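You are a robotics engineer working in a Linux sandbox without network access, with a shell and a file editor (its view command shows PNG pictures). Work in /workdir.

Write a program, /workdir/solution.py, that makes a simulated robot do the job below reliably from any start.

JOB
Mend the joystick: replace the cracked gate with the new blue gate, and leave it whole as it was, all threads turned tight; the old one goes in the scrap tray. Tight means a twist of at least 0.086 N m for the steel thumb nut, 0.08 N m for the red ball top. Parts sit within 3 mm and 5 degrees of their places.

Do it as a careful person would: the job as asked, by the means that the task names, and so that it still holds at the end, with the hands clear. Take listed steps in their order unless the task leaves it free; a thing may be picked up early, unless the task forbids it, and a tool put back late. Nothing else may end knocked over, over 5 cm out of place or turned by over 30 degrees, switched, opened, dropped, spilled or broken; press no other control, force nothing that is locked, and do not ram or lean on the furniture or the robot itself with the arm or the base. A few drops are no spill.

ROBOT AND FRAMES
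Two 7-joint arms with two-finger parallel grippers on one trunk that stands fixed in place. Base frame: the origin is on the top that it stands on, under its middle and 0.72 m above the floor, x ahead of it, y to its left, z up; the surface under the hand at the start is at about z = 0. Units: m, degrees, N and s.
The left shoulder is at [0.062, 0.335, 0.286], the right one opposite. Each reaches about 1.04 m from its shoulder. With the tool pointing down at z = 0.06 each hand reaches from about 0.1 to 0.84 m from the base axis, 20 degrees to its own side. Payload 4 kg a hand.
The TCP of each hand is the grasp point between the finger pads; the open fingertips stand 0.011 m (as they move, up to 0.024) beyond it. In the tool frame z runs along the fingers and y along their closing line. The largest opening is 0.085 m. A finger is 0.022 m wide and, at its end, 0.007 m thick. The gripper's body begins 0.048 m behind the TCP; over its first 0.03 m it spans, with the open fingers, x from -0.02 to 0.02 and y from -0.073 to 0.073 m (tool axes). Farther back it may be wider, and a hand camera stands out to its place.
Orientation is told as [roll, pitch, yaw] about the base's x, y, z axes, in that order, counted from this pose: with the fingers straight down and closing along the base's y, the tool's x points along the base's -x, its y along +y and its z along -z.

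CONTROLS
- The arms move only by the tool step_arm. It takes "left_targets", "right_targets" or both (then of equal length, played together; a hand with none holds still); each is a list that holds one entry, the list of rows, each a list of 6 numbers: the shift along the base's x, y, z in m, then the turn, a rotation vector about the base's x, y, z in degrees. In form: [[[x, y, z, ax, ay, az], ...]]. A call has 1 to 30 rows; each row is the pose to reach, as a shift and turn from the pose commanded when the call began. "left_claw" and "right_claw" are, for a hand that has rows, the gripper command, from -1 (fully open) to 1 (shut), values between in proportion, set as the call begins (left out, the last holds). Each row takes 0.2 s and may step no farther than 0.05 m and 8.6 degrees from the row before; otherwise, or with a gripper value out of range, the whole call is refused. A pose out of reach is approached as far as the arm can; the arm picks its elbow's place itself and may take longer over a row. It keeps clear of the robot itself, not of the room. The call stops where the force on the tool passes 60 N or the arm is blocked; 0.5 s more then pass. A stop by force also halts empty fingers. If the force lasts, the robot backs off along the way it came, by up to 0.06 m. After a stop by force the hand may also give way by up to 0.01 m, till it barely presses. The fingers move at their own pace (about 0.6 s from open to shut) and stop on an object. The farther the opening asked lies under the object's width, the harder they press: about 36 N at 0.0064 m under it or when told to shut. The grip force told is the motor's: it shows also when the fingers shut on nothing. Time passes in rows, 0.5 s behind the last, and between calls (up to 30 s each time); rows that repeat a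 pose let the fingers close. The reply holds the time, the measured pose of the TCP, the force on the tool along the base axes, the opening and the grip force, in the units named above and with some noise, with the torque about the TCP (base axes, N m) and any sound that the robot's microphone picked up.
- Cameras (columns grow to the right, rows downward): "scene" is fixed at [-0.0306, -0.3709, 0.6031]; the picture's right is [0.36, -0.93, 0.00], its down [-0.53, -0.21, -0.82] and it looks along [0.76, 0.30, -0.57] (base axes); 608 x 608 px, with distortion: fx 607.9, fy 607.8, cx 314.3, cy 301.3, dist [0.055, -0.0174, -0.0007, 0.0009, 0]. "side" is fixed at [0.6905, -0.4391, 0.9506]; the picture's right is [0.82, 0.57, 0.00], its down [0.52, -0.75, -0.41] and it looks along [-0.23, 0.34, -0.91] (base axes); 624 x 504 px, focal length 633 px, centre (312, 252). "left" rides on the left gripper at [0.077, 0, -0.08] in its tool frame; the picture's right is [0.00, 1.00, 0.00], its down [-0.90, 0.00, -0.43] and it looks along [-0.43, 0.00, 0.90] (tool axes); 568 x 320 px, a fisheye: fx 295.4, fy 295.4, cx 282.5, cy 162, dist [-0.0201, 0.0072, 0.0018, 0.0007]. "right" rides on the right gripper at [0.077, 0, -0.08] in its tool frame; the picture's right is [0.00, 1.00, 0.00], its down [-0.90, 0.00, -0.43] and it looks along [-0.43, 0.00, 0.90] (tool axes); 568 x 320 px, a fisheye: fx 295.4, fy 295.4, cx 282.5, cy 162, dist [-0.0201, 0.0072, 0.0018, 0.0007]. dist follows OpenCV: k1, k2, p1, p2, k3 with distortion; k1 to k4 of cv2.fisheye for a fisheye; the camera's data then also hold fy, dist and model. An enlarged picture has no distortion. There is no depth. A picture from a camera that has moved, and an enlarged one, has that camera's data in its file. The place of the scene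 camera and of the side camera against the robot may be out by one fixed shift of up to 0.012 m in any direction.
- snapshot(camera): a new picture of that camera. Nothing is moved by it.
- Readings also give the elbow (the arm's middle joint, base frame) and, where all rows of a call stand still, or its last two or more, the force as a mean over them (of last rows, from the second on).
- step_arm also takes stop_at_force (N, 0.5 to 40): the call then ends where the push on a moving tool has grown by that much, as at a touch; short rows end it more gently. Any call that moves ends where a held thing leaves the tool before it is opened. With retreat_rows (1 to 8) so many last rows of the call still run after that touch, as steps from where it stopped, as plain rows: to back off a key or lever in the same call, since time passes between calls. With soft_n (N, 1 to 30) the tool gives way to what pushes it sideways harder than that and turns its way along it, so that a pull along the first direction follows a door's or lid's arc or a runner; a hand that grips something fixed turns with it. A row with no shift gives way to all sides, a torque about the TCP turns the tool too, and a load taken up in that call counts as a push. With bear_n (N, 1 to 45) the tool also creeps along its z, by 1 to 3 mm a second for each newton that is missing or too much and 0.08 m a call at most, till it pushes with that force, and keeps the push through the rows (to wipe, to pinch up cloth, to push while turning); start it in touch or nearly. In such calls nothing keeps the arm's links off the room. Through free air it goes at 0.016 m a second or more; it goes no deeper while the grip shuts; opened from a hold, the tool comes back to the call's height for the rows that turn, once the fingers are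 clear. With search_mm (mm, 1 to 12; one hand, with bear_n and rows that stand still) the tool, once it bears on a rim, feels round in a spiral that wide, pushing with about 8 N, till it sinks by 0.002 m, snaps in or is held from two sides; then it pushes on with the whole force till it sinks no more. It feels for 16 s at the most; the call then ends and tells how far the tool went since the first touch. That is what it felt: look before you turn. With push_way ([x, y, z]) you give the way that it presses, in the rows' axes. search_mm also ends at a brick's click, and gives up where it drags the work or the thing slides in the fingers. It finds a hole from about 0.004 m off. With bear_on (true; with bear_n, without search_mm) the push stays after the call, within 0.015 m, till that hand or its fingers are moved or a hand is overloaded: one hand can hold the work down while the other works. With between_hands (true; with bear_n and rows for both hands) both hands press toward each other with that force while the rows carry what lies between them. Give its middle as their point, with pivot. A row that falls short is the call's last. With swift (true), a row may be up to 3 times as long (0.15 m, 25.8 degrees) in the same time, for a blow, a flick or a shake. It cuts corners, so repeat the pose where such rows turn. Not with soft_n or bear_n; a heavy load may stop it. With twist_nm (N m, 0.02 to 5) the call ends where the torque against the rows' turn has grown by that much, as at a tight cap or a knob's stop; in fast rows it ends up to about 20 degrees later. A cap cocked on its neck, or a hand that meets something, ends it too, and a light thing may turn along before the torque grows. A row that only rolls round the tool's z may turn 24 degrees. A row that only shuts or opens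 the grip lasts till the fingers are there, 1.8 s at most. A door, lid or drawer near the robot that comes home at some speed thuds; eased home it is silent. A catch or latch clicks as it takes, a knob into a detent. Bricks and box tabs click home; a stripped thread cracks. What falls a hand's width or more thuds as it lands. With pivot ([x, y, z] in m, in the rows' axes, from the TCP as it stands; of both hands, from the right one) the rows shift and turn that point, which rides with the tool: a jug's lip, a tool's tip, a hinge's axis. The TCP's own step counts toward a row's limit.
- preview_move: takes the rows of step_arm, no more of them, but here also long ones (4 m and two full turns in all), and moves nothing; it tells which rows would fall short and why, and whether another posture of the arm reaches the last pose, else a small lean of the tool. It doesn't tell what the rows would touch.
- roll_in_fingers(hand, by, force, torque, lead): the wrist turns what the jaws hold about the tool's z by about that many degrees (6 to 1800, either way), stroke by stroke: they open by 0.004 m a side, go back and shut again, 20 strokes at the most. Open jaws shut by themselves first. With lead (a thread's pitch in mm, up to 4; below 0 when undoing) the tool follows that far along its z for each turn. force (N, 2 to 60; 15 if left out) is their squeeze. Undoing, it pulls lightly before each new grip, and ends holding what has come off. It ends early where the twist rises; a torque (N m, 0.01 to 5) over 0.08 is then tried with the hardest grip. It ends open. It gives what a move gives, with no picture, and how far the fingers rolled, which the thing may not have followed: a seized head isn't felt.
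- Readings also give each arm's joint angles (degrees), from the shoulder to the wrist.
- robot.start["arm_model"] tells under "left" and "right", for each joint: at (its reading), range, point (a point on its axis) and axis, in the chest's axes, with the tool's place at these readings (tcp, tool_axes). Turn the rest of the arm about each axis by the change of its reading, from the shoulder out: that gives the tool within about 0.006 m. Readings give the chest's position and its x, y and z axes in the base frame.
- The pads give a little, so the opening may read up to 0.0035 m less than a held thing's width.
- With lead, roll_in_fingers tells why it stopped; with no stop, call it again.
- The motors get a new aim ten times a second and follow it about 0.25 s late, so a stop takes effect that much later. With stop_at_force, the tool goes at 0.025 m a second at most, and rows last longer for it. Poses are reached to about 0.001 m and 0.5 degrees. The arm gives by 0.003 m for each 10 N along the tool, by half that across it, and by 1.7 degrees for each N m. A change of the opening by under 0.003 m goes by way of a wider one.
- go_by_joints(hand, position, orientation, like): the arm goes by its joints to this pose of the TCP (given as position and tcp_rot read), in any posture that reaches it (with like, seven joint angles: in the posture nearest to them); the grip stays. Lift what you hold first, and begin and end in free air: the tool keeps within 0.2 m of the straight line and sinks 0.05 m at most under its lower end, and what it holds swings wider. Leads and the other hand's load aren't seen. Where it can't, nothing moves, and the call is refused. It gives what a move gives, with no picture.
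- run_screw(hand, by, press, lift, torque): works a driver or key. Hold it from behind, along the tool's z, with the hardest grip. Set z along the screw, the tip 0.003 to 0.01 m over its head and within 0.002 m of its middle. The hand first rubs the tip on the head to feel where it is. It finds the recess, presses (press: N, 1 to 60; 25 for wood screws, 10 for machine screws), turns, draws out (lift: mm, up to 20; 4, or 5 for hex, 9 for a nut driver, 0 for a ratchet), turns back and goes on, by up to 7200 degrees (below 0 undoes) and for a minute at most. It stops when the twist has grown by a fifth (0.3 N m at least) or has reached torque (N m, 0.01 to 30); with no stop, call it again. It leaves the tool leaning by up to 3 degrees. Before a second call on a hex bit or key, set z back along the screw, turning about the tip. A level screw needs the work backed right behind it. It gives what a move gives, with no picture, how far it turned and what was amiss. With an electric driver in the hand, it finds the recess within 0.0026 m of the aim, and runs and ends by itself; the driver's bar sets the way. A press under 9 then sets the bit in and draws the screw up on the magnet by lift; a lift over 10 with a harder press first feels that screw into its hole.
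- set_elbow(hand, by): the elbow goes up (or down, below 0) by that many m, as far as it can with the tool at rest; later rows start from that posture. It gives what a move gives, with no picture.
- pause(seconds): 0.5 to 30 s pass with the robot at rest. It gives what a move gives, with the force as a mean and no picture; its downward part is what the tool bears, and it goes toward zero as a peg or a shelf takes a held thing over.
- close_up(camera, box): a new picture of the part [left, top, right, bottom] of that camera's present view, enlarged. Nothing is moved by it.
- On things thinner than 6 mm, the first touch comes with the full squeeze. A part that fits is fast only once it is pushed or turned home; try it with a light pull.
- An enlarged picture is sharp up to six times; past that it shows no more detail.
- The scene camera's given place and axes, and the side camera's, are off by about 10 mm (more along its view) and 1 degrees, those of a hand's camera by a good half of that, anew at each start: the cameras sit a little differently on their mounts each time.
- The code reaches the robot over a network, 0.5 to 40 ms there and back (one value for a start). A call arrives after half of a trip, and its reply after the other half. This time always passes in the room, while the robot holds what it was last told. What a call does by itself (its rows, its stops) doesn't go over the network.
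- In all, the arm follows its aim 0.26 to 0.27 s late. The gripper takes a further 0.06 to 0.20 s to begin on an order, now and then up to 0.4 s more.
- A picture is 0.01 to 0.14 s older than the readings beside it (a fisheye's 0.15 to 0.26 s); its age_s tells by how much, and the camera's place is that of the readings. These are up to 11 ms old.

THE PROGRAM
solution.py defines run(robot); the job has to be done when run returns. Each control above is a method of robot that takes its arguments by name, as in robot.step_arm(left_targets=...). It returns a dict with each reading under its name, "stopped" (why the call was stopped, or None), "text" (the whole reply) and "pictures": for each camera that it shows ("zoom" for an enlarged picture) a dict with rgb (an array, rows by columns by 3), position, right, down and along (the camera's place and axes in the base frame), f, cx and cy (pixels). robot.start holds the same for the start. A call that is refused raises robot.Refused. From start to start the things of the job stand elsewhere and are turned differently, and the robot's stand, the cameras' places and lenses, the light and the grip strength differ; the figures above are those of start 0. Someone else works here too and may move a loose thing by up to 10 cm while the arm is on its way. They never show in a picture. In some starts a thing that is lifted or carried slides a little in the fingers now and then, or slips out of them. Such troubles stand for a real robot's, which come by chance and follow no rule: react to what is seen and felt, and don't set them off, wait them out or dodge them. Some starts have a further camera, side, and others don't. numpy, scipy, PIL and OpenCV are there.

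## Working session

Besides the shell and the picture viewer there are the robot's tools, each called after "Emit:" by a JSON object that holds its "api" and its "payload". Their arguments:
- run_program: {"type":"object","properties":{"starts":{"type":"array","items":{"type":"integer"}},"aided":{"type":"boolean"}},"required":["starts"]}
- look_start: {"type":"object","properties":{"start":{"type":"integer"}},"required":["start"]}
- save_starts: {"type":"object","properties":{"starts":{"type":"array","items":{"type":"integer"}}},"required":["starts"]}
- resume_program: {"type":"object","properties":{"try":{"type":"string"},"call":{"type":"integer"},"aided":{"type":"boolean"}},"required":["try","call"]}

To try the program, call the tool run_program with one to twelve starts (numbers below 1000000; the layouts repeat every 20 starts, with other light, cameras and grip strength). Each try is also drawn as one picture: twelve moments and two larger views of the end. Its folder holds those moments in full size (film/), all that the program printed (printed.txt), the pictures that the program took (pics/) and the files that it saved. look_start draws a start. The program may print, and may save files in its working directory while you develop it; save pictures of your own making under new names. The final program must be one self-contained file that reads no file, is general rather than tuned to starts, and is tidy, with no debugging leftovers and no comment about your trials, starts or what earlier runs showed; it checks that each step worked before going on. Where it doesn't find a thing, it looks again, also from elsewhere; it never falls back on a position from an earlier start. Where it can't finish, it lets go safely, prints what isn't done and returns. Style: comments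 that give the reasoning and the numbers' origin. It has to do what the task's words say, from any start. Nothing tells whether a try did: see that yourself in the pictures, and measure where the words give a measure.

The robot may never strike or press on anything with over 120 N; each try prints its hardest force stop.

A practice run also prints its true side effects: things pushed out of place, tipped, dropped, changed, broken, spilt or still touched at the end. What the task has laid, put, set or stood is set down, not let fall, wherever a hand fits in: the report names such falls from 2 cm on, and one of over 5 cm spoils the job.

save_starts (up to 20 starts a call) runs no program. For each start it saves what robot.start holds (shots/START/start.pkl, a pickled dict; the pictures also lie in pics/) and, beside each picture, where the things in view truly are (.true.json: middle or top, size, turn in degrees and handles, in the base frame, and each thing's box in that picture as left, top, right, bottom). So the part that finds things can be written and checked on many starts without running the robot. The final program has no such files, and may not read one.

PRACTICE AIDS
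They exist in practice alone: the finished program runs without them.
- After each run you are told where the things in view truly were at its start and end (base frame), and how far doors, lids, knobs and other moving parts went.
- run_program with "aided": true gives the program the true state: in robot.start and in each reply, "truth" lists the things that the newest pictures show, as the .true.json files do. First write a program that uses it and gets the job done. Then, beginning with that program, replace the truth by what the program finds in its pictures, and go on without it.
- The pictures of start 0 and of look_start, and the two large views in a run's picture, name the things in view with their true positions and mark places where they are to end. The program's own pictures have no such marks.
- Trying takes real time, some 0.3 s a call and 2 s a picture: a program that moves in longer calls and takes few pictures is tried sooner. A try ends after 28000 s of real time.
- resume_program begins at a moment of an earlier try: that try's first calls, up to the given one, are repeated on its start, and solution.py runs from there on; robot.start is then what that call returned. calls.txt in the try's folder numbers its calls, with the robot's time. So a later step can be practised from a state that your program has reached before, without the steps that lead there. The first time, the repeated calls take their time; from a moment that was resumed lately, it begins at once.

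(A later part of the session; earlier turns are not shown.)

```bash
cd /workdir; cat dev/head.py dev/dbg.py dev/arm.py
```

```text
"""Mend the joystick: take the stack apart, scrap the cracked gate, and rebuild it on the blue one.

The right arm does all of it, since the left one doesn't reach the shaft. Everything is found
with that hand's camera, whose mounting error is first measured on the joystick's own buttons.
Lengths are in metres and angles in degrees.
"""

import itertools
from contextlib import suppress
from functools import lru_cache

import cv2
import numpy as np
from scipy.fft import fft2, ifft2
from scipy.ndimage import gaussian_filter, gaussian_filter1d, maximum_filter
from scipy.optimize import least_squares
from scipy.spatial.transform import Rotation as Rot

# The robot, from its data sheet and its arm model.
FULL_OPENING = 0.0853
SHOULDER = np.array([0.06, -0.33, 0.286])
WRIST_BEHIND_TCP = 0.3095
WRIST_REACH = 0.3, 0.726  # from the shoulder, with the elbow well short of either end
CAMERA_AT, CAMERA_ALONG = np.array([0.077, 0, -0.08]), np.array([-0.43, 0, 0.903])

# The kit's dimensions. Heights count from the table top. The case's frame has its origin on the
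# shaft, x towards the buttons and y along the studs; the board's has x along its length.
BOARD_Z, RAIL_Z, TRAY_WALL, WELL_Z, CASE_Z = 0.007, 0.015, 0.004, 0.037, 0.05
STUD_TOP_Z, SHAFT_TOP_Z = 0.064, 0.092
BUTTON_Z, BUTTON_RADIUS = 0.056, 0.013
BUTTONS = np.array([[x / 1000, y / 1000, BUTTON_Z] for x, y in
                    [(88, 26), (127, 35), (166, 35), (88, -14), (127, -5), (166, -5)]])
BUTTON_COLOURS = [(0.9, 0.1, 0.1), (0.9, 0.7, 0.1), (0.1, 0.6, 0.2)] + [(1, 1, 1)] * 3
STUDS = np.array([[0, -0.04], [0, 0.04]])
BALL_CENTRE_Z, BALL_RADIUS = 0.0975, 0.0175
NUT_TOP_Z, BORE_RADIUS = 0.065, 0.00285
THREAD_TURNS = 6  # from first bite to seat, for the nuts and the ball alike

# The middle and the half sizes of the part of the table that the right hand can work on.
WORK_AREA = np.array([0.62, -0.17]), (0.4, 0.28)
# At this height of the TCP, fingertips and load pass 15 mm or more over the stack.
TRAVEL_Z = 0.155
# High over the middle of the work, with the camera looking nearly straight down.
HOME, HOME_ANGLES = np.array([0.6, -0.17, 0.38]), (-90, 20)
# Parts are carried this low over what is in their way: a part that slips out then has no far
# fall, and one that has only slid down the pads (8 mm at the most) still passes.
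CARRY_GAP = 0.012
# How far the hand can lean near the table before its camera, or its body, comes down on that.
LEANS = (-25, -15, 0, 15, 30, 45, 60)
LEAN_RANGE = LEANS[0], LEANS[-1]

# Parts of the hand camera's picture that are enlarged: its middle, and between the fingers.
MIDDLE, FINGERS = [164, 40, 404, 280], [164, 80, 404, 320]


class Unfinished(Exception):
    """A step did not work."""


class OutOfReach(Unfinished):
    """A move fell short, with nothing in its way."""


def wrap(angle, period=360.0):
    return (angle + period / 2) % period - period / 2


def level_distance(a, b):
    return np.linalg.norm(a[..., :2] - b[..., :2], axis=-1)


def unit(vector):
    return vector / max(np.linalg.norm(vector), 1e-12)


def up(height):
    return np.array([0.0, 0.0, height])


import pickle as _pickle, time as _time
_log=open('log.txt','w'); _n=[0]
def log(*a): _log.write(' '.join(map(str,a))+'\n'); _log.flush()
def _extra(r):
    return ' | '.join(l for l in r['text'].split('\n') if not l.startswith(('t:','left_','right_','chest','right joints allow','left joints allow'))).replace('(right hand): the force on the tool changed by as much as was asked','FORCE').replace("; the commanded pose now lies on the row's line, as far along as the tool got",'')
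_truth={}
def trace(a,rows,width,options):
    r=a.reply; h=a.side
    o={k:v for k,v in options.items() if 'claw' not in k} if isinstance(options,dict) else options
    m='' if rows is None else f"{len(rows)}x{np.round(rows[-1,:3]*1000,1).tolist()}{'/%.0f'%np.linalg.norm(rows[-1,3:]) if rows[-1,3:].any() else ''}"
    log(f"""  t={r['t']:.1f} {m} {'' if width is None else 'w%.1f'%(width*1000)} {o or ''} -> {np.round(a.position*1000,1).tolist()} {r[h+'_tcp_rot']} F={r.get(h+'_mean force',r[h+'_force'])} Tz={r[h+'_ft_torque'][2]} o={r[h+'_opening']*1000:.1f} g={r[h+'_finger_force']} j7={a.read("joint angles")[6]} j{np.round(a.read("joint angles")[[2,4,5]]).astype(int).tolist()}""",_extra(r))
    seen={}
    for t in r.get('truth',[]):
        if 'centre' not in t or 'shirt' in t['name']: continue
        k=t['name']; seen[k]=seen.get(k,0)+1; k+=str(seen[k]); v=(t['centre'],t.get('yaw'),t.get('tilt'))
        if _truth.get(k)!=v: log('        true',k,*v); _truth[k]=v
def keep(job,reply,box):
    import inspect as _i
    _n[0]+=1; n='p%03d_%s_%s'%(_n[0],_i.stack()[2].function,job.held.name.split()[0] if job.held else '')
    p=dict(reply['pictures']['right' if box is None else 'zoom']); cv2.imwrite(n+'.png',p.pop('rgb')[...,::-1]); arm=job.arm
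    p.update(tcp=arm.position,rot=arm.read('tcp_rot'),truth=reply.get('truth'),opening=arm.opening,mount=job.mount,case=job.case,held=job.held and job.held.name,grasp=job.grasp,bench={t.name:(t.at,t.yaw,t.rot.as_quat(),getattr(t,"on_stack",0),getattr(t,"astray",0)) for t in [job.board,job.tray,*job.parts]})
    _pickle.dump(p,open(n+'.pkl','wb')); log('  pic',n)
# --------------------------------------------------------------------------- the arm

def attitude(yaw, lean=0.0, bank=0.0):
    """Turn from the fingers-down pose. A lean turns about the fingers' closing line and, if
    positive, raises the camera's side of the hand; a bank tips that line itself."""
    return Rot.from_euler("yxz", [lean, bank, yaw], degrees=True)


def angles_of(rot):
    return rot.as_euler("yxz", degrees=True)[[2, 0, 1]]


def turn_in_hand(tilt, skew):
    """A held part's attitude against the hand's. Its width lies along the closing line."""
    return attitude(0, -tilt) * attitude(90 + skew)


def tool_axes(rot):
    return rot.as_matrix() @ np.diag([-1.0, 1.0, -1.0])


def tip_length(width):
    """How far the fingertips stand beyond the TCP: 11 mm when open, 24 mm when shut.

    In between they swing on links of 57.5 mm that start 37 mm out of line."""
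    return 0.011 + np.sqrt(0.0575 ** 2 - (0.037 - (FULL_OPENING - width) / 2) ** 2) - 0.044


@lru_cache
def hand_shape(width):
    """Points all over the hand, counted from the TCP in the fingers-down pose."""
    tips, pads = -tip_length(width), width / 2
    boxes = [((-0.011, pads, tips), (0.011, pads + 0.008, tips + 0.022), 0.008),  # pads
             ((-0.011, pads, tips + 0.022), (0.011, pads + 0.015, tips + 0.03), 0.008),  # their backs
             ((-0.014, pads, tips + 0.03), (0.014, pads + 0.022, tips + 0.04), 0.008),  # knuckles
             ((-0.02, pads, tips + 0.04), (0.02, pads + 0.036, 0.048), 0.008),  # links
             ((-0.02, 0, 0.048), (0.02, 0.073, 0.078), 0.008),  # body
             ((-0.1, 0, 0.055), (-0.02, 0.025, 0.11), 0.01),  # camera
             ((-0.06, 0, 0.078), (0.06, 0.06, WRIST_BEHIND_TCP), 0.02)]  # wrist
    half = np.array([point for low, high, spacing in boxes for point in itertools.product(
        *(np.linspace(a, b, int(np.ceil((b - a) / spacing)) + 1) for a, b in zip(low, high)))])
    return np.concatenate([half, half * [1, -1, 1]])


def tcp_for_tips(point, angles, width):
    """The TCP's place that puts the fingertips at a point; of leaning ones, their low corner."""
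    return point - tool_axes(attitude(*angles)) @ [-0.011 * np.sign(angles[1]), 0, tip_length(width)]


def tcp_for_view(point, angles, height):
    """The TCP's place at a height from which a point is in the middle of the picture."""
    axes = tool_axes(attitude(*angles))
    eye, along = axes @ CAMERA_AT, axes @ CAMERA_ALONG
    return point - eye - along * (point[2] - height - eye[2]) / along[2]


def within_reach(tcp, angles):
    """Fingers that point more than 30 degrees back at the robot would put joint 6 at its end."""
    back = attitude(*angles).apply(up(1))
    to_wrist = tcp + WRIST_BEHIND_TCP * back - SHOULDER
    span = np.linalg.norm(to_wrist, axis=-1)
    return (WRIST_REACH[0] < span) & (span < WRIST_REACH[1]) & (to_wrist[..., :2] @ back[:2] < span / 2)


def can_come_down_on(tcp, angles):
    return within_reach(tcp, angles) and within_reach(np.array([*tcp[:2], TRAVEL_Z]), angles)


def outward_yaw(point):
    """The yaw that turns the camera away from the shoulder. Joint 7 is then in mid range."""
    return np.degrees(np.arctan2(point[1] - SHOULDER[1], point[0] - SHOULDER[0])) - 180


def wrist_yaw(yaw, point):
    """The same direction, told within the one turn that joint 7 has at that point."""
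    return outward_yaw(point) + wrap(yaw - outward_yaw(point))


class Arm:
    """Absolute moves for one arm. Rows count from the commanded pose, so that is tracked here.

    The yaw is kept unwrapped, because joint 7 has ends and the short way round may be barred."""

    def __init__(self, robot, side):
        self.robot, self.side = robot, side
        self.reply = robot.start
        self.yaw, self.tilts = self.read("tcp_rot")[2], np.zeros(2)  # the tilts are lean and bank
        self.load = None  # the width of what the fingers hold
        self.adopt_measured()

    def read(self, name):
        return np.array(self.reply[f"{self.side}_{name}"], float)

    @property
    def position(self):
        return self.read("position")

    @property
    def rot(self):
        return Rot.from_euler("xyz", self.read("tcp_rot"), degrees=True)

    @property
    def opening(self):
        return float(self.read("opening"))

    def adopt_measured(self):
        self.aim, self.aim_rot, self.landings = self.position, self.rot, 1
        self.yaw += wrap(angles_of(self.rot)[0] - self.yaw)

    def note_landing(self):
        """In free air a move ends about 0.6 mm from its aim, anew each time. So the mean of the
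        landings since the last contact tells where the commanded pose really is."""
        self.landings = min(self.landings + 1, 12)
        self.aim = self.aim + (self.position - self.aim) / self.landings

    def check_load(self):
        # The pads give by up to 3.5 mm; fingers that are further shut have lost their load.
        if self.load and self.opening < self.load - 0.004:
            self.load = None
            raise Unfinished("it slipped out of the fingers")

    def play(self, rows, width=None, **options):
        """One step_arm call; True if it ran to its last row."""
        rows = np.array(rows, float)
        if width is not None:
            options[f"{self.side}_claw"] = float(np.clip(1 - 2 * width / FULL_OPENING, -1, 1))
            self.load = None
        self.reply = self.robot.step_arm(**{f"{self.side}_targets": [rows.tolist()]}, **options)
        trace(self, rows, width, options)  #DEV
        whole = not self.reply["stopped"] and "out of reach" not in self.reply["text"]
        shift, turn = rows[-1, :3], rows[-1, 3:]
        if whole:
            self.aim = self.aim + shift
            self.aim_rot = Rot.from_rotvec(turn, degrees=True) * self.aim_rot
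        elif "on the row's line" in self.reply["text"] and not turn.any():
            self.aim = self.aim + unit(shift) * (unit(shift) @ (self.position - self.aim))
            self.landings = 0
        else:
            self.adopt_measured()
        if "bear_n" in options:
            self.aim[2], self.landings = self.position[2], 0
        self.check_load()
        return whole

    def move(self, to, angles=None, width=None, via=(), step=0.04, rest=0, **options):
        """Straight to a place, by way of any poses (place and three angles) given as via. Without
        angles the hand keeps its attitude. With stop_at_force it returns False at a touch; any
        other move that ends early is a failure."""
        poses, turning = [np.array([*self.aim, self.yaw, *self.tilts])], angles is not None
        offset = attitude(*poses[0][3:]).inv() * self.aim_rot
        for stop in [*via, np.array([*to, *([*angles, 0][:3] if turning else poses[0][3:])])]:
            # 7.5 degrees a row leave room under the limit of 8.6 for righting a small offset.
            change = stop - poses[-1]
            count = max(1, np.linalg.norm(change[:3]) / step, np.abs(change[3:]).sum() / 7.5,
                        np.degrees(offset.magnitude()) * turning / (len(via) + 1))
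            poses += list(np.linspace(poses[-1], stop, int(np.ceil(count)) + 1)[1:])
        last = len(poses) - 1
        for indices in np.array_split(np.arange(1, last + 1), np.ceil(last / 26)):
            rows = []
            for i in indices:
                turn = attitude(*poses[i][3:]) * offset ** (1 - i / last) * self.aim_rot.inv()
                rows.append([*(poses[i][:3] - self.aim), *turn.as_rotvec(degrees=True) * turning])
            # Wherever the call may be cut short, the yaw is within half a turn of its middle row's.
            self.yaw, whole = poses[indices[len(indices) // 2]][3], False
            try:
                whole = self.play(rows + rows[-1:] * rest, width, **options)
            finally:
                if whole:
                    self.yaw, self.tilts = poses[indices[-1]][3], poses[indices[-1]][4:]
                elif turning:
                    self.adopt_measured()
                    self.tilts = angles_of(self.rot)[1:]
            if not whole:
                if "stop_at_force" in options:
                    return False
                if self.reply["stopped"]:
                    raise Unfinished(f"the arm stopped short ({self.reply['stopped']})")
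                raise OutOfReach("the arm does not reach there")
        return True

    def feel_to(self, to, force=4, step=0.005):
        """Slowly to a place; False where something is touched on the way. The forces stay under
        the 5 N or so at which the case begins to slide."""
        return self.move(to, step=step, stop_at_force=force)

    def roll(self, degrees, pace=23.0, **options):
        """Turn about the fingers' axis, clockwise from above if positive; returns the angle made."""
        begin, count = self.yaw, max(1, int(np.ceil(abs(degrees) / pace)))
        for steps in np.array_split(np.full(count, degrees / count), np.ceil(count / 30)):
            axis, yaw, wrist = tool_axes(self.aim_rot)[:, 2], self.yaw, self.read("joint angles")[6]
            self.yaw -= steps.sum()
            whole = False
            try:
                whole = self.play([[0, 0, 0, *(axis * angle)] for angle in steps.cumsum()], **options)
            finally:
                if not whole:
                    # Joint 7 tells roughly how far the hand got, the tool's yaw then exactly.
                    rough = yaw + self.read("joint angles")[6] - wrist
                    self.yaw = rough + wrap(self.read("tcp_rot")[2] - rough)
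            if not whole:
                break
        return begin - self.yaw

    def fingers(self, width):
        self.play([np.zeros(6)], width)

    def wait(self):
        self.reply = self.robot.pause(seconds=0.5)
        self.check_load()

    def is_twisted(self):
        """Leaning far can flip the wrist over, or swing the elbow aside. Joint 7 of an upright
        hand is then not where its yaw would put it, and comes to its end too early."""
        expected = self.yaw - outward_yaw(self.position)
        return np.abs(self.tilts).max() < 25 and abs(self.read("joint angles")[6] - expected) > 45

    def go_home(self):
        """Go by the joints into the elbow-up posture."""
        outward = outward_yaw(HOME)
        self.reply = self.robot.go_by_joints(
            hand=self.side, position=HOME.tolist(),
            orientation=attitude(*HOME_ANGLES).as_euler("xyz", degrees=True).tolist(),
            like=[outward + 180, 35.0, 0.0, 65.0, 0.0, 80.0, HOME_ANGLES[0] - outward])
        trace(self, None, None, "joints")  #DEV
        self.yaw, self.tilts = HOME_ANGLES[0], np.array([HOME_ANGLES[1], 0])
        self.adopt_measured()
```

```bash
cd /workdir; cat dev/see.py dev/things.py
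```

```text
# --------------------------------------------------------------------------- pictures

class View:
    """One picture of the hand's camera, with the geometry that relates it to the room."""

    def __init__(self, picture, mount):
        self.picture = picture
        self.rgb = picture["rgb"].astype(np.float32)
        self.focal = np.array([picture["f"], picture.get("fy", picture["f"])])
        self.middle = np.array([picture["cx"], picture["cy"]])
        self.fisheye = picture["dist"] if picture.get("model") == "fisheye" else None
        u, _, vt = np.linalg.svd(np.column_stack([picture[k] for k in ("right", "down", "along")]))
        self.given_axes = u @ vt
        self.remount(mount)

    def remount(self, mount):
        """Correct the given camera pose by a shift and a turn, both in the camera's own axes."""
        self.eye = self.picture["position"] + self.given_axes @ mount[:3]
        self.axes = self.given_axes @ Rot.from_rotvec(mount[3:]).as_matrix()

    def project(self, points):
        q = (np.asarray(points) - self.eye) @ self.axes
        if self.fisheye is None:
            return q[..., :2] / q[..., 2:] * self.focal + self.middle
        radius = np.hypot(q[..., 0], q[..., 1]) + 1e-12
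        angle = np.arctan2(radius, q[..., 2])
        bent = angle * np.polyval([*self.fisheye[::-1], 1], angle ** 2)
        return q[..., :2] * (bent / radius)[..., None] * self.focal + self.middle

    def sample(self, points):
        """The colours seen at a grid of points; black outside the picture."""
        pixels = self.project(points).astype(np.float32)
        return cv2.remap(self.rgb, pixels[..., 0], pixels[..., 1], cv2.INTER_LINEAR)

    def pixels_per_metre(self, point):
        return self.focal[0] / np.linalg.norm(point - self.eye)

    def ball_outline(self, centre, radius):
        """The circle on a sphere along which the lines of sight graze it."""
        sight = centre - self.eye
        share = radius / np.linalg.norm(sight)
        across = unit(np.cross(self.axes[:, 1], sight))
        ring = np.outer(RING[:, 0], across) + np.outer(RING[:, 1], np.cross(across, unit(sight)))
        return centre - sight * share ** 2 + radius * np.sqrt(1 - share ** 2) * ring


RING = np.array([[np.cos(a), np.sin(a), 0] for a in np.linspace(0, 2 * np.pi, 48, endpoint=False)])


def place(pose, points):
    """Points given in the frame of a level pose (x, y, yaw), in the base frame."""
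    return attitude(pose[2]).apply(points) + [pose[0], pose[1], 0]


def local(pose, points):
    """The other way round: the x and the y of points in the frame of a level pose."""
    spun = ((points[..., :2] - pose[:2]) @ [1, 1j]) * np.exp(-1j * np.radians(pose[2]))
    return np.array([spun.real, spun.imag])


def grid(centre, half, z, cell):
    """Points on a level plane: x grows with the column, y with the row."""
    xs, ys = (c + np.arange(-h, h + cell / 2, cell) for c, h in zip(centre, half))
    return np.stack([*np.meshgrid(xs, ys), np.full((len(ys), len(xs)), z)], axis=-1)


def outward(outline):
    """The outward normals of a closed curve."""
    tangents = np.roll(outline, -1, axis=0) - np.roll(outline, 1, axis=0)
    normals = tangents[:, ::-1] * [1, -1] / np.linalg.norm(tangents, axis=1, keepdims=True)
    return normals * np.sign(np.sum((outline - outline.mean(axis=0)) * normals))


def edge_offsets(image, curve, reach):
    """For each point of a closed curve: its outward normal, how far along it the edge lies, and
    how steep that is. A plain image must fall outwards; a colour image may change any way."""
    normals, steps = outward(curve), np.arange(-reach - 3, reach + 3.01, 0.25)
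    probes = (curve[:, None] + normals[:, None] * steps[:, None]).astype(np.float32)
    profiles = cv2.remap(image, probes[..., 0], probes[..., 1], cv2.INTER_LINEAR,
                         borderMode=cv2.BORDER_REPLICATE)
    slopes = gaussian_filter1d(profiles, 3, order=1, axis=1)[:, 11:-11] * 4
    slopes = -slopes if slopes.ndim == 2 else np.linalg.norm(slopes, axis=2)
    rows, best = np.arange(len(curve)), slopes[:, 1:-1].argmax(axis=1) + 1
    before, peak, after = (slopes[rows, best + i] for i in (-1, 0, 1))
    vertex = np.clip((before - after) / np.minimum(before - 2 * peak + after, -1e-9), -2, 2) / 8
    inside = ((curve > 2) & (curve < np.array(image.shape[1::-1]) - 3)).all(axis=1)
    return normals, steps[11:-11][best] + vertex, peak * inside


def fit_outline(draw, guess, spread, reaches, close=0.6):
    """Fit parameters so that the curves which draw() returns, as (image, pixels), lie on edges.

    Spread is how far each parameter is expected to be off, reaches are the search widths in
    pixels, round by round. Returns the parameters and the share of points that agree."""
    guess, spread = np.array(guess, float), np.array(spread, float)
    x = guess.copy()
    for reach in reaches:
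        curves = draw(x)
        found = [edge_offsets(image, curve, reach) for image, curve in curves]
        normals, offsets, steep = (np.concatenate(column) for column in zip(*found))
        pixels = np.concatenate([curve for _, curve in curves])
        moved = [np.concatenate([curve for _, curve in draw(x + nudge / 100)])
                 for nudge in np.diag(spread)]
        slope = np.column_stack([((m - pixels) * normals).sum(axis=1) * 100 for m in moved])
        seen = steep > max(1.0, 0.15 * np.percentile(steep, 75))  # grain alone gives about 1
        weights = seen.astype(float)
        for _ in range(8):
            weighted = slope.T * weights
            step = np.linalg.solve(weighted @ slope + 0.25 * np.eye(len(x)),
                                   weighted @ offsets + 0.25 * (guess - x) / spread)
            misses = np.abs(offsets - slope @ step)
            scale = max(0.15, 1.5 * np.median(misses[seen])) if seen.any() else 1.0
            weights = seen / (1 + (misses / scale) ** 2)
        x += step * spread
    return x, float(np.mean(seen & (misses < close)))


def find_disc(view, image, outline, reaches):
    """The pixel at the middle of a round mark near this outline, or None if it isn't clear."""
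    curve = view.project(outline)
    middle = view.project(outline.mean(axis=0))
    x, share = fit_outline(lambda x: [(image, middle + x[:2] + (curve - middle) * x[2])],
                           [0, 0, 1], [5, 5, 0.2], reaches)
    return middle + x[:2] if share > 0.8 and abs(x[2] - 1) < 0.2 else None


def edge_field(image):
    """The directions of an image's edges as complex numbers. Doubled angles ignore which side is
    brighter; weak edges count less, strong ones alike."""
    gy, gx = np.gradient(gaussian_filter(image, (0.8, 0.8, 0)), axis=(0, 1))
    return ((gx + 1j * gy) ** 2).sum(axis=2) / ((gx ** 2 + gy ** 2).sum(axis=2) + 4.0 ** 2)


# Tints are in per cent of the brightness, so that shade doesn't move an edge. The 30 keeps the
# grain in black places from counting as colour.

def redness(rgb):
    return 100 * (rgb[..., 0] - rgb[..., 1:].max(axis=-1)) / (rgb.max(axis=-1) + 30)


def blueness(rgb):
    return 100 * (rgb[..., 2] - rgb[..., 0]) / (rgb.max(axis=-1) + 30)


def yellowness(rgb):
    return 100 * (rgb[..., :2].min(axis=-1) - rgb[..., 2]) / (rgb.max(axis=-1) + 30)


def best_match(image, stamp, turns):
    """Where and how turned a stamp fits a level image best: score, column, row, turn."""
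    size = len(stamp)
    padded = cv2.copyMakeBorder(image, *[size // 2] * 4, cv2.BORDER_REPLICATE)
    best = (-1.0, 0, 0, 0.0)
    for turn in turns:
        spin = cv2.getRotationMatrix2D((size // 2, size // 2), -turn, 1)
        scores = cv2.matchTemplate(padded, cv2.warpAffine(stamp, spin, (size, size)),
                                   cv2.TM_CCOEFF_NORMED)
        _, score, _, (column, row) = cv2.minMaxLoc(scores)
        best = max(best, (score, column, row, float(turn)))
    return best


# --------------------------------------------------------------------------- the case

def spot_case(view, around, half):
    """A rough pose of the case from the pattern of its six buttons, or None."""
    cell, middle = 0.002, BUTTONS.mean(axis=0) * [1, 1, 0]
    marks = grid(middle, (0.064, 0.064), BUTTON_Z, cell)
    stamp = np.zeros(marks.shape, np.float32)
    for button, colour in zip(BUTTONS, BUTTON_COLOURS):
        stamp[np.linalg.norm(marks - button, axis=-1) < BUTTON_RADIUS] = colour
    points = grid(around, half, BUTTON_Z, cell)
    # Only what stands out of its surroundings is kept, so that the pale board doesn't count.
    image = cv2.morphologyEx(view.sample(points), cv2.MORPH_TOPHAT, np.ones((19, 19), np.uint8))
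    score, column, row, turn = best_match(image, stamp, range(-180, 180, 4))
    if score < 0.5:
        return None
    return np.array([*(points[row, column] - attitude(turn).apply(middle))[:2], turn])


def see_buttons(view, pose, reach):
    """Pairs of a button's place on the case and the pixel where it is seen."""
    bright, pairs = view.rgb.max(axis=2), []
    for button in BUTTONS:
        outline = place(pose, button + BUTTON_RADIUS * RING)
        wide = reach * view.pixels_per_metre(outline[0])
        pixel = find_disc(view, bright, outline, [max(wide, 2), max(wide / 2, 2), 1.5])
        if pixel is not None:
            pairs.append((button, pixel))
    return pairs


def see_stack(view, pose):
    """The same for the ball and the nuts' bores, which tie the buttons to the shaft."""
    ball = np.array([0, 0, BALL_CENTRE_Z])
    marks = [(ball, redness(view.rgb), view.ball_outline(place(pose, ball), BALL_RADIUS), 4)]
    for stud in STUDS:
        bore = np.array([*stud, NUT_TOP_Z])
        marks.append((bore, -view.rgb.max(axis=2), place(pose, bore + BORE_RADIUS * RING), 2))
    pairs = [(point, find_disc(view, image, outline, [reach, 1.5]))
             for point, image, outline, reach in marks]
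    return [(point, pixel) for point, pixel in pairs if pixel is not None]


def adjust(sightings, pose, mount, free_mount):
    """Bundle adjustment of the case's pose, and of the camera's mount if that is free, over
    (view, pairs). Returns pose, mount and the typical miss in pixels."""
    def misses(x):
        errors = []
        for view, pairs in sightings:
            view.remount(x[3:] if free_mount else mount)
            points, pixels = map(np.array, zip(*pairs))
            errors.append((view.project(place(x[:3], points)) - pixels).ravel())
        return np.concatenate(errors)

    guess = np.concatenate([pose, mount if free_mount else []])
    scale = np.array([0.001, 0.001, 0.5] + [0.001] * 3 + [0.005] * 3)[:len(guess)]
    x = least_squares(misses, guess, loss="soft_l1", f_scale=0.2, x_scale=scale).x
    return x[:3], x[3:] if free_mount else mount, float(np.percentile(np.abs(misses(x)), 80))


# --------------------------------------------------------------------------- loose things

def circle(radius):
    return RING[:, :2] * radius


def oblong(width, length, corner=0.002):
    """Points along a rectangle's sides, short of its rounded corners."""
    corners = np.array([[-1, -1], [1, -1], [1, 1], [-1, 1]]) * [width / 2, length / 2]
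    return np.concatenate([np.linspace(a + unit(b - a) * corner, b - unit(b - a) * corner, 24)
                           for a, b in zip(corners, np.roll(corners, -1, axis=0))])


def apart(xy, middle, size):
    """How far points are from a rectangle, or from a disc if it is as wide as long; below 0 within."""
    x, y = abs(xy[0] - middle[0]), abs(xy[1] - middle[1])
    if size[0] == size[1]:
        return np.hypot(x, y) - size[0] / 2
    return np.maximum(x - size[0] / 2, y - size[1] / 2)


def at_height(outline, z):
    return np.insert(outline, 2, z, axis=1)


def directions(count):
    """So many unit vectors, spread evenly by the golden angle."""
    z, turn = np.linspace(1, -1, count), np.arange(count) * np.pi * (3 - np.sqrt(5))
    return np.column_stack([np.sqrt(1 - z * z) * np.cos(turn), np.sqrt(1 - z * z) * np.sin(turn), z])


def slant_of(rot):
    return np.degrees(np.arccos(np.clip(rot.apply(up(1))[2], -1, 1)))


def standing_along(axis):
    """The least turn that points a thing's own z this way."""
    return Rot.from_rotvec(unit(np.cross(up(1), axis) + [1e-9, 0, 0]) * np.arccos(np.clip(axis[2], -1, 1)))


class Thing:
    """A box, or a cylinder if it is as wide as long. Its origin is the middle of its underside.

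    Each edge is (outline, low, high, side): a wall between two heights, facing out (1) or into
    a hole (-1). A thing with a tint is seen by that colour, and must show it. It counts as found
    where the share `needs` of its edges is seen; the rest may be hidden, or lost in shadow."""

    slack = 0.0015  # how far its edges may lie off their outlines

    def __init__(self, name, size, edges=(), tint=None, needs=0.55):
        self.name, self.size, self.edges = name, np.array(size), edges
        self.tint, self.needs = tint, needs
        self.round = bool(size[0] == size[1])
        self.level_within = 15 if self.round else 5  # pictures tell a small thing's slant less well
        self.at, self.yaw, self.rot = None, 0.0, attitude(0)

    def lay(self, at, yaw, rot=None):
        self.at, self.yaw, self.rot = np.array(at, float), yaw, attitude(yaw) if rot is None else rot
        return self

    def nearest_yaw(self, yaw):
        """Pictures don't tell a plate's ends apart, or how a round thing is turned."""
        return self.yaw + (0 if self.round else wrap(yaw - self.yaw, 180))

    @property
    def pose(self):
        return np.array([*self.at[:2], self.yaw])

    @property
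    def slant(self):
        return slant_of(self.rot)

    @property
    def upright(self):
        return self.slant < self.level_within

    def distance(self, points):
        return apart(local(self.pose, points), (0, 0), self.size)

    def curves(self, view, at, rot):
        """Where its edges show: of a wall that faces the camera the foot, else the top."""
        eye, curves = rot.inv().apply(view.eye - at)[:2], []
        for outline, low, high, side in self.edges:
            facing = side * np.sum((eye - outline) * outward(outline), axis=1) > 0
            curves.append(view.project(at + rot.apply(at_height(outline, np.where(facing, low, high)))))
        return curves

    def fit(self, view, posed, guesses, spread, reach):
        """Fit its edges, from the guess that lies best on the picture's; posed(x) gives its place
        and turn for the parameters x. Returns these and the share of the edges that agree."""
        images = [view.rgb if self.tint is None else side * self.tint(view.rgb)
                  for *_, side in self.edges]
        scale = view.pixels_per_metre(posed(guesses[0])[0])

        def draw(x):
            return list(zip(images, self.curves(view, *posed(x))))

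        def support(x):
            steep = np.concatenate([edge_offsets(*curve, 1)[2] for curve in draw(x)]).clip(0)
            return np.mean(steep / (steep + 4))

        reaches = [max(reach * scale * share, 1.5) for share in (1, 0.7, 0.4, 0.2)]
        return fit_outline(draw, max(guesses, key=support), spread, reaches, max(0.7, scale * self.slack))

    def has_its_colour(self, view, at, rot):
        if self.tint is None:
            return True
        rings = [at_height(share * self.edges[0][0], self.size[2] / 2) for share in (0.85, 0.96)]
        tints = self.tint(view.sample(np.array([at + rot.apply(ring) for ring in rings])))
        return np.median(tints, axis=1).max() > 35  # the board's wood has up to 30

    def candidates(self, view, around, half, z, count):
        """Level poses at a height where the directions of the picture's edges best match its own."""
        cell = float(np.clip(self.size[1] / 60, 0.001, 0.004))
        points = grid(around, half, z + self.edges[0][2], cell)
        image = view.sample(points)
        field = edge_field(image if self.tint is None else self.tint(image)[..., None])
        outlines = [edge[0] for edge in self.edges if edge[2] == self.edges[0][2]]
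        marks = np.concatenate(outlines) @ [1, 1j] / cell
        normals = np.concatenate([outward(outline) for outline in outlines]) @ [1, 1j]
        radius = int(np.abs(marks).max()) + 2
        turns, scores = [0] if self.round else np.arange(-90, 90, 2.0), []
        for turn in turns:
            spin = np.exp(1j * np.radians(turn))
            stamp = np.zeros((2 * radius + 1,) * 2, complex)
            spots = np.round(marks * spin) + radius * (1 + 1j)
            np.add.at(stamp, (spots.imag.astype(int), spots.real.astype(int)), (normals * spin) ** 2)
            scores.append(sum(cv2.filter2D(part(field).astype(np.float32), -1, part(stamp),
                                           borderType=cv2.BORDER_CONSTANT)
                              for part in (np.real, np.imag)) / len(marks))
        best, turn_at = np.max(scores, axis=0), np.argmax(scores, axis=0)
        peaks = np.argwhere((best == maximum_filter(best, 9)) & (best > 0.15))
        peaks = sorted(map(tuple, peaks), key=lambda peak: -best[peak])[:count]
        return [(points[peak], turns[turn_at[peak]]) for peak in peaks]

    def search(self, view, around, half, levels, floor):
        """Where it may stand upright in this picture, the likeliest first: (share, place, yaw) each.

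        It is sought at each of the levels; floor(point) tells how high it would really rest."""
        def posed(x):
            return x[:3], attitude(x[3]) * Rot.from_rotvec([*x[4:], 0], degrees=True)

        found, reach = [], float(np.clip(self.size[1] / 25, 0.0015, 0.006))
        for level in levels:
            for point, yaw in self.candidates(view, around, half, level, 5):
                z, sight = floor(point), point - view.eye
                guess = np.array([*(point + sight * (z - level) / sight[2])[:2], z, yaw, 0, 0])
                x, share = self.fit(view, posed, [guess], [reach, reach, 2e-5, 3, 0.01, 0.01], reach)
                if share < self.needs and not self.round:
                    # It may lie a little aslant, across a rail or the board's edge.
                    x, share = self.fit(view, posed, [guess], [reach, reach, 0.002, 3, 2, 2], reach)
                    share -= 0.05
                if self.has_its_colour(view, x[:3], attitude(x[3])):
                    found.append((share, x[:3], x[3]))
        return sorted(found, key=lambda sighting: -sighting[0])


class Part(Thing):
    """A part of the stack. Its solid is a list of (width, length, low, high); the fingers hold the
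    first of these, with their tips `hold` over the part's underside: as deep as what it rests on
    allows. Its seat is in the case's frame, and its entry is the height of the tip that it must
    go over."""

    slack = 0.0004

    def __init__(self, name, solid, edges, seat, entry, hold, pitch=0.0, **looks):
        super().__init__(name, np.max(solid, axis=0)[[0, 1, 3]], edges, **looks)
        self.solid, self.seat, self.entry = solid, np.array(seat), entry
        self.width, self.hold, self.pitch = solid[0][0], hold, pitch
        self.middle = up(self.size[2] / 2)
        self.shape = np.concatenate([at_height(share * self.outline(width, length), z)  # points all over it
                                     for width, length, *heights in solid
                                     for z in heights for share in (0.35, 0.7, 1)])
        self.on_stack = True
        self.astray = False  # it may have got away, and lie anyhow
        self.failed_grips = []  # the hand's poses at which it was not got hold of

    @property
    def drop_height(self):
        """How high its underside is when it has slid on as far as it goes without turning."""
        return self.seat[2] + THREAD_TURNS * self.pitch

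    @property
    def finger_room(self):
        """Its floor space with the open fingers round it, up to the case's height."""
        return np.array([self.width + 0.044, max(self.size[1], 0.04)])

    def levelled(self, middle, rot):
        """Its place and attitude, given its middle's. What is seen nearly level is exactly so."""
        if slant_of(rot) < self.level_within:
            rot = attitude(angles_of(rot)[0])
        return middle - rot.apply(self.middle), rot

    def lay_as_seen(self, _views, at, rot, floor):
        """Note a pose from the pictures. The height of its floor is known better than they tell."""
        self.lay(at, self.nearest_yaw(angles_of(rot)[0]), rot)
        if self.upright and abs(at[2] - floor) < 0.003:
            self.lay([*at[:2], floor], self.yaw)

    def grip_from_above(self, yaw, lean=0.0):
        """The usual grip, where it stands upright: tcp, angles, its tilt in the hand, and width."""
        angles = yaw, lean, 0.0
        return tcp_for_tips(self.at + up(self.hold), angles, self.width), angles, lean, self.width

    def outline(self, width, length):
        return circle(width / 2)[::2] if self.round else oblong(width, length)

    def attitudes(self):
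        """The ways it may lie, near enough to each other for its edges to match to 2 mm."""
        if self.round:
            return [standing_along(axis) for axis in directions(240)]
        slants = sorted({slant for a in range(-60, 61, 12) for slant in ((0, a), (a, 0))})
        return [attitude(yaw, *slant) for yaw in range(0, 180, 4) for slant in slants]

    def showing_edges(self, sight):
        """The edges that show from a direction: points (from its middle), ways, and their say."""
        across = unit(np.cross(sight, up(1)))
        rings = [(outline[::3], z) for outline, *_, side in self.edges if side < 0
                 for z in (0, self.size[2])]
        flanks, stripes = [], []
        for width, length, low, high in self.solid:
            # A knurl stands 0.5 mm out from the faces, and shows as a band of stripes from the side.
            knurled = bool(self.pitch and low > 0)
            outline = self.outline(width - 0.001 * knurled, length)
            rings += [(outline if self.round else outline[1::3], z) for z in (low, high)]
            if self.round:
                flanks += [side * width / 2 * across + up(z) for side in (-1, 1)
                           for z in np.arange(low + 0.001, high, 0.0015)]
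            if knurled and abs(sight[2]) < 0.75:
                stripes += [attitude(turn).apply(width / 2 * np.cross(up(1), across)) + up(z)
                            for turn in range(-54, 55, 12) for z in np.linspace(low, high, 7)[1::2]]
        points = np.vstack([at_height(*ring) for ring in rings] + flanks + stripes)
        ways = np.vstack([np.cross(at_height(outward(ring), 0), up(1)) for ring, _ in rings]
                         + [up(1)] * len(flanks + stripes))
        says = np.where(np.arange(len(points)) < len(points) - len(stripes), 1, 2.5)
        # An edge is hidden where its line of sight enters the solid, and useless if seen end on.
        x, y, z = np.moveaxis(points[:, None] + np.outer(np.arange(0.001, 0.03, 0.001), sight), 2, 0)
        shows = np.linalg.norm(np.cross(ways, sight), axis=1) > 0.4
        for width, length, low, high in self.solid:
            within = apart((x, y), (0, 0), (width, length)) < -0.0002
            shows &= ~(within & (z > low + 2e-5) & (z < high - 2e-5)).any(axis=1)
        return points[shows] - self.middle, ways[shows], says[shows]


class Ball(Part):
    """A sphere with a flat, 3 mm deep, round its bore. Its outline is the same in any attitude."""

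    slack = 0.0008  # its glossy rim mirrors what is round it

    def __init__(self):
        solid = [(0.035, 0.035, 0.013, 0.016), (0.03, 0.03, 0.0055, 0.0235), (0.0196, 0.0196, 0, 0.032)]
        super().__init__("ball top", solid, [(circle(BALL_RADIUS), 0.0145, 0.0145, 1)], (0, 0, 0.083),
                         SHAFT_TOP_Z, 0.0047, pitch=0.001, tint=redness)
        self.middle = up(0.0145)

    def curves(self, view, at, rot):
        return [view.project(view.ball_outline(at + rot.apply(self.middle), BALL_RADIUS - 0.0003))]

    def attitudes(self):
        return [attitude(0)]

    def showing_edges(self, sight):
        ring = standing_along(sight).apply(RING)
        return ring * BALL_RADIUS, np.cross(ring, sight), 1

    def bore(self, views, centre):
        """The direction in which its bore shows, as a dark spot 6 mm wide; or None."""
        ways = directions(1500)
        rings = np.array([standing_along(way).apply(RING[::6]) for way in ways])
        darkness, seen = np.zeros((2, len(ways)))
        for view in views:
            inner, outer = (view.sample(centre + self.middle[2] * ways[:, None] + radius * rings)[..., 0]
                            for radius in (0.0015, 0.0048))
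            facing = ways @ unit(view.eye - centre) > 0.4
            darkness += facing * (1 - inner.max(axis=1) / (np.percentile(outer, 25, axis=1) + 1))
            seen += facing
        darkness /= np.maximum(seen, 1)
        log("BORE", round(darkness.max(), 2), np.round(ways[darkness.argmax()], 2))  #DEV
        return ways[darkness.argmax()] if darkness.max() > 0.2 else None

    def lay_as_seen(self, views, at, rot, floor):
        """It is upright if it sits low, on its flat: its centre then shows 16 mm over the floor, else
        18. With its bore hidden, it is taken to lie as it was set down, or else on its side:
        standing it up from there turns it, and may bring the bore to light."""
        centre = at + rot.apply(self.middle)
        bore = up(-1) if centre[2] < floor + 0.017 else self.bore(views, centre)
        if bore is None:
            bore = attitude(self.yaw + 60).apply([1, 0, 0]) if self.upright else self.rot.apply(up(-1))
        super().lay_as_seen(views, *self.levelled(centre, standing_along(-bore)), floor)


def plate(name, size, hole, seat_z, hold, tint=None):
    # The bevel takes 0.2 mm off each side. Only in the clear plate do the stud holes show well.
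    edges = [(oblong(size[0] - 0.0004, size[1] - 0.0004), 0, size[2], 1), (circle(hole), 0, size[2], -1)]
    if tint is None:
        edges += [(circle(0.0033)[::2] + stud, 0, size[2], -1) for stud in STUDS]
    return Part(name, [(*size[:2], 0, size[2])], edges, (0, 0, seat_z), STUD_TOP_Z, hold, tint=tint)


def gate(name, tint):
    return plate(name, (0.054, 0.1, 0.01), 0.0105, WELL_Z, 0.0018, tint)


def gate_cover():
    return plate("gate cover", (0.058, 0.106, 0.006), 0.0097, 0.047, 0.001)


def thumb_nut(name, stud):
    solid = [(0.0197, 0.0197, 0.003, 0.012), (0.013, 0.013, 0, 0.003)]
    edges = [(circle(0.00925), 0.012, 0.012, 1), (circle(BORE_RADIUS), 0.012, 0.012, -1)]
    return Part(name, solid, edges, (*stud, 0.053), STUD_TOP_Z, 0.0026, pitch=0.0008, needs=0.8)


def dust_sleeve():
    solid = [(0.0152, 0.0152, 0.003, 0.028), (0.032, 0.032, 0, 0.003)]
    edges = [(circle(0.0075), 0.028, 0.028, 1), (circle(0.005), 0.028, 0.028, -1),
             (circle(0.016), 0, 0.002, 1)]
    return Part("dust sleeve", solid, edges, (0, 0, 0.053), SHAFT_TOP_Z, 0.0105)


def scrap_tray():
    return Thing("scrap tray", (0.1, 0.14, 0.025), [(oblong(0.098, 0.137, 0.01), 0.005, 0.025, 1)],
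                 tint=redness, needs=0.7)


def repair_board():
    return Thing("board", (0.6, 0.3, BOARD_Z), [(oblong(0.6, 0.3, 0.01), 0, BOARD_Z, 1)], needs=0.68)
```

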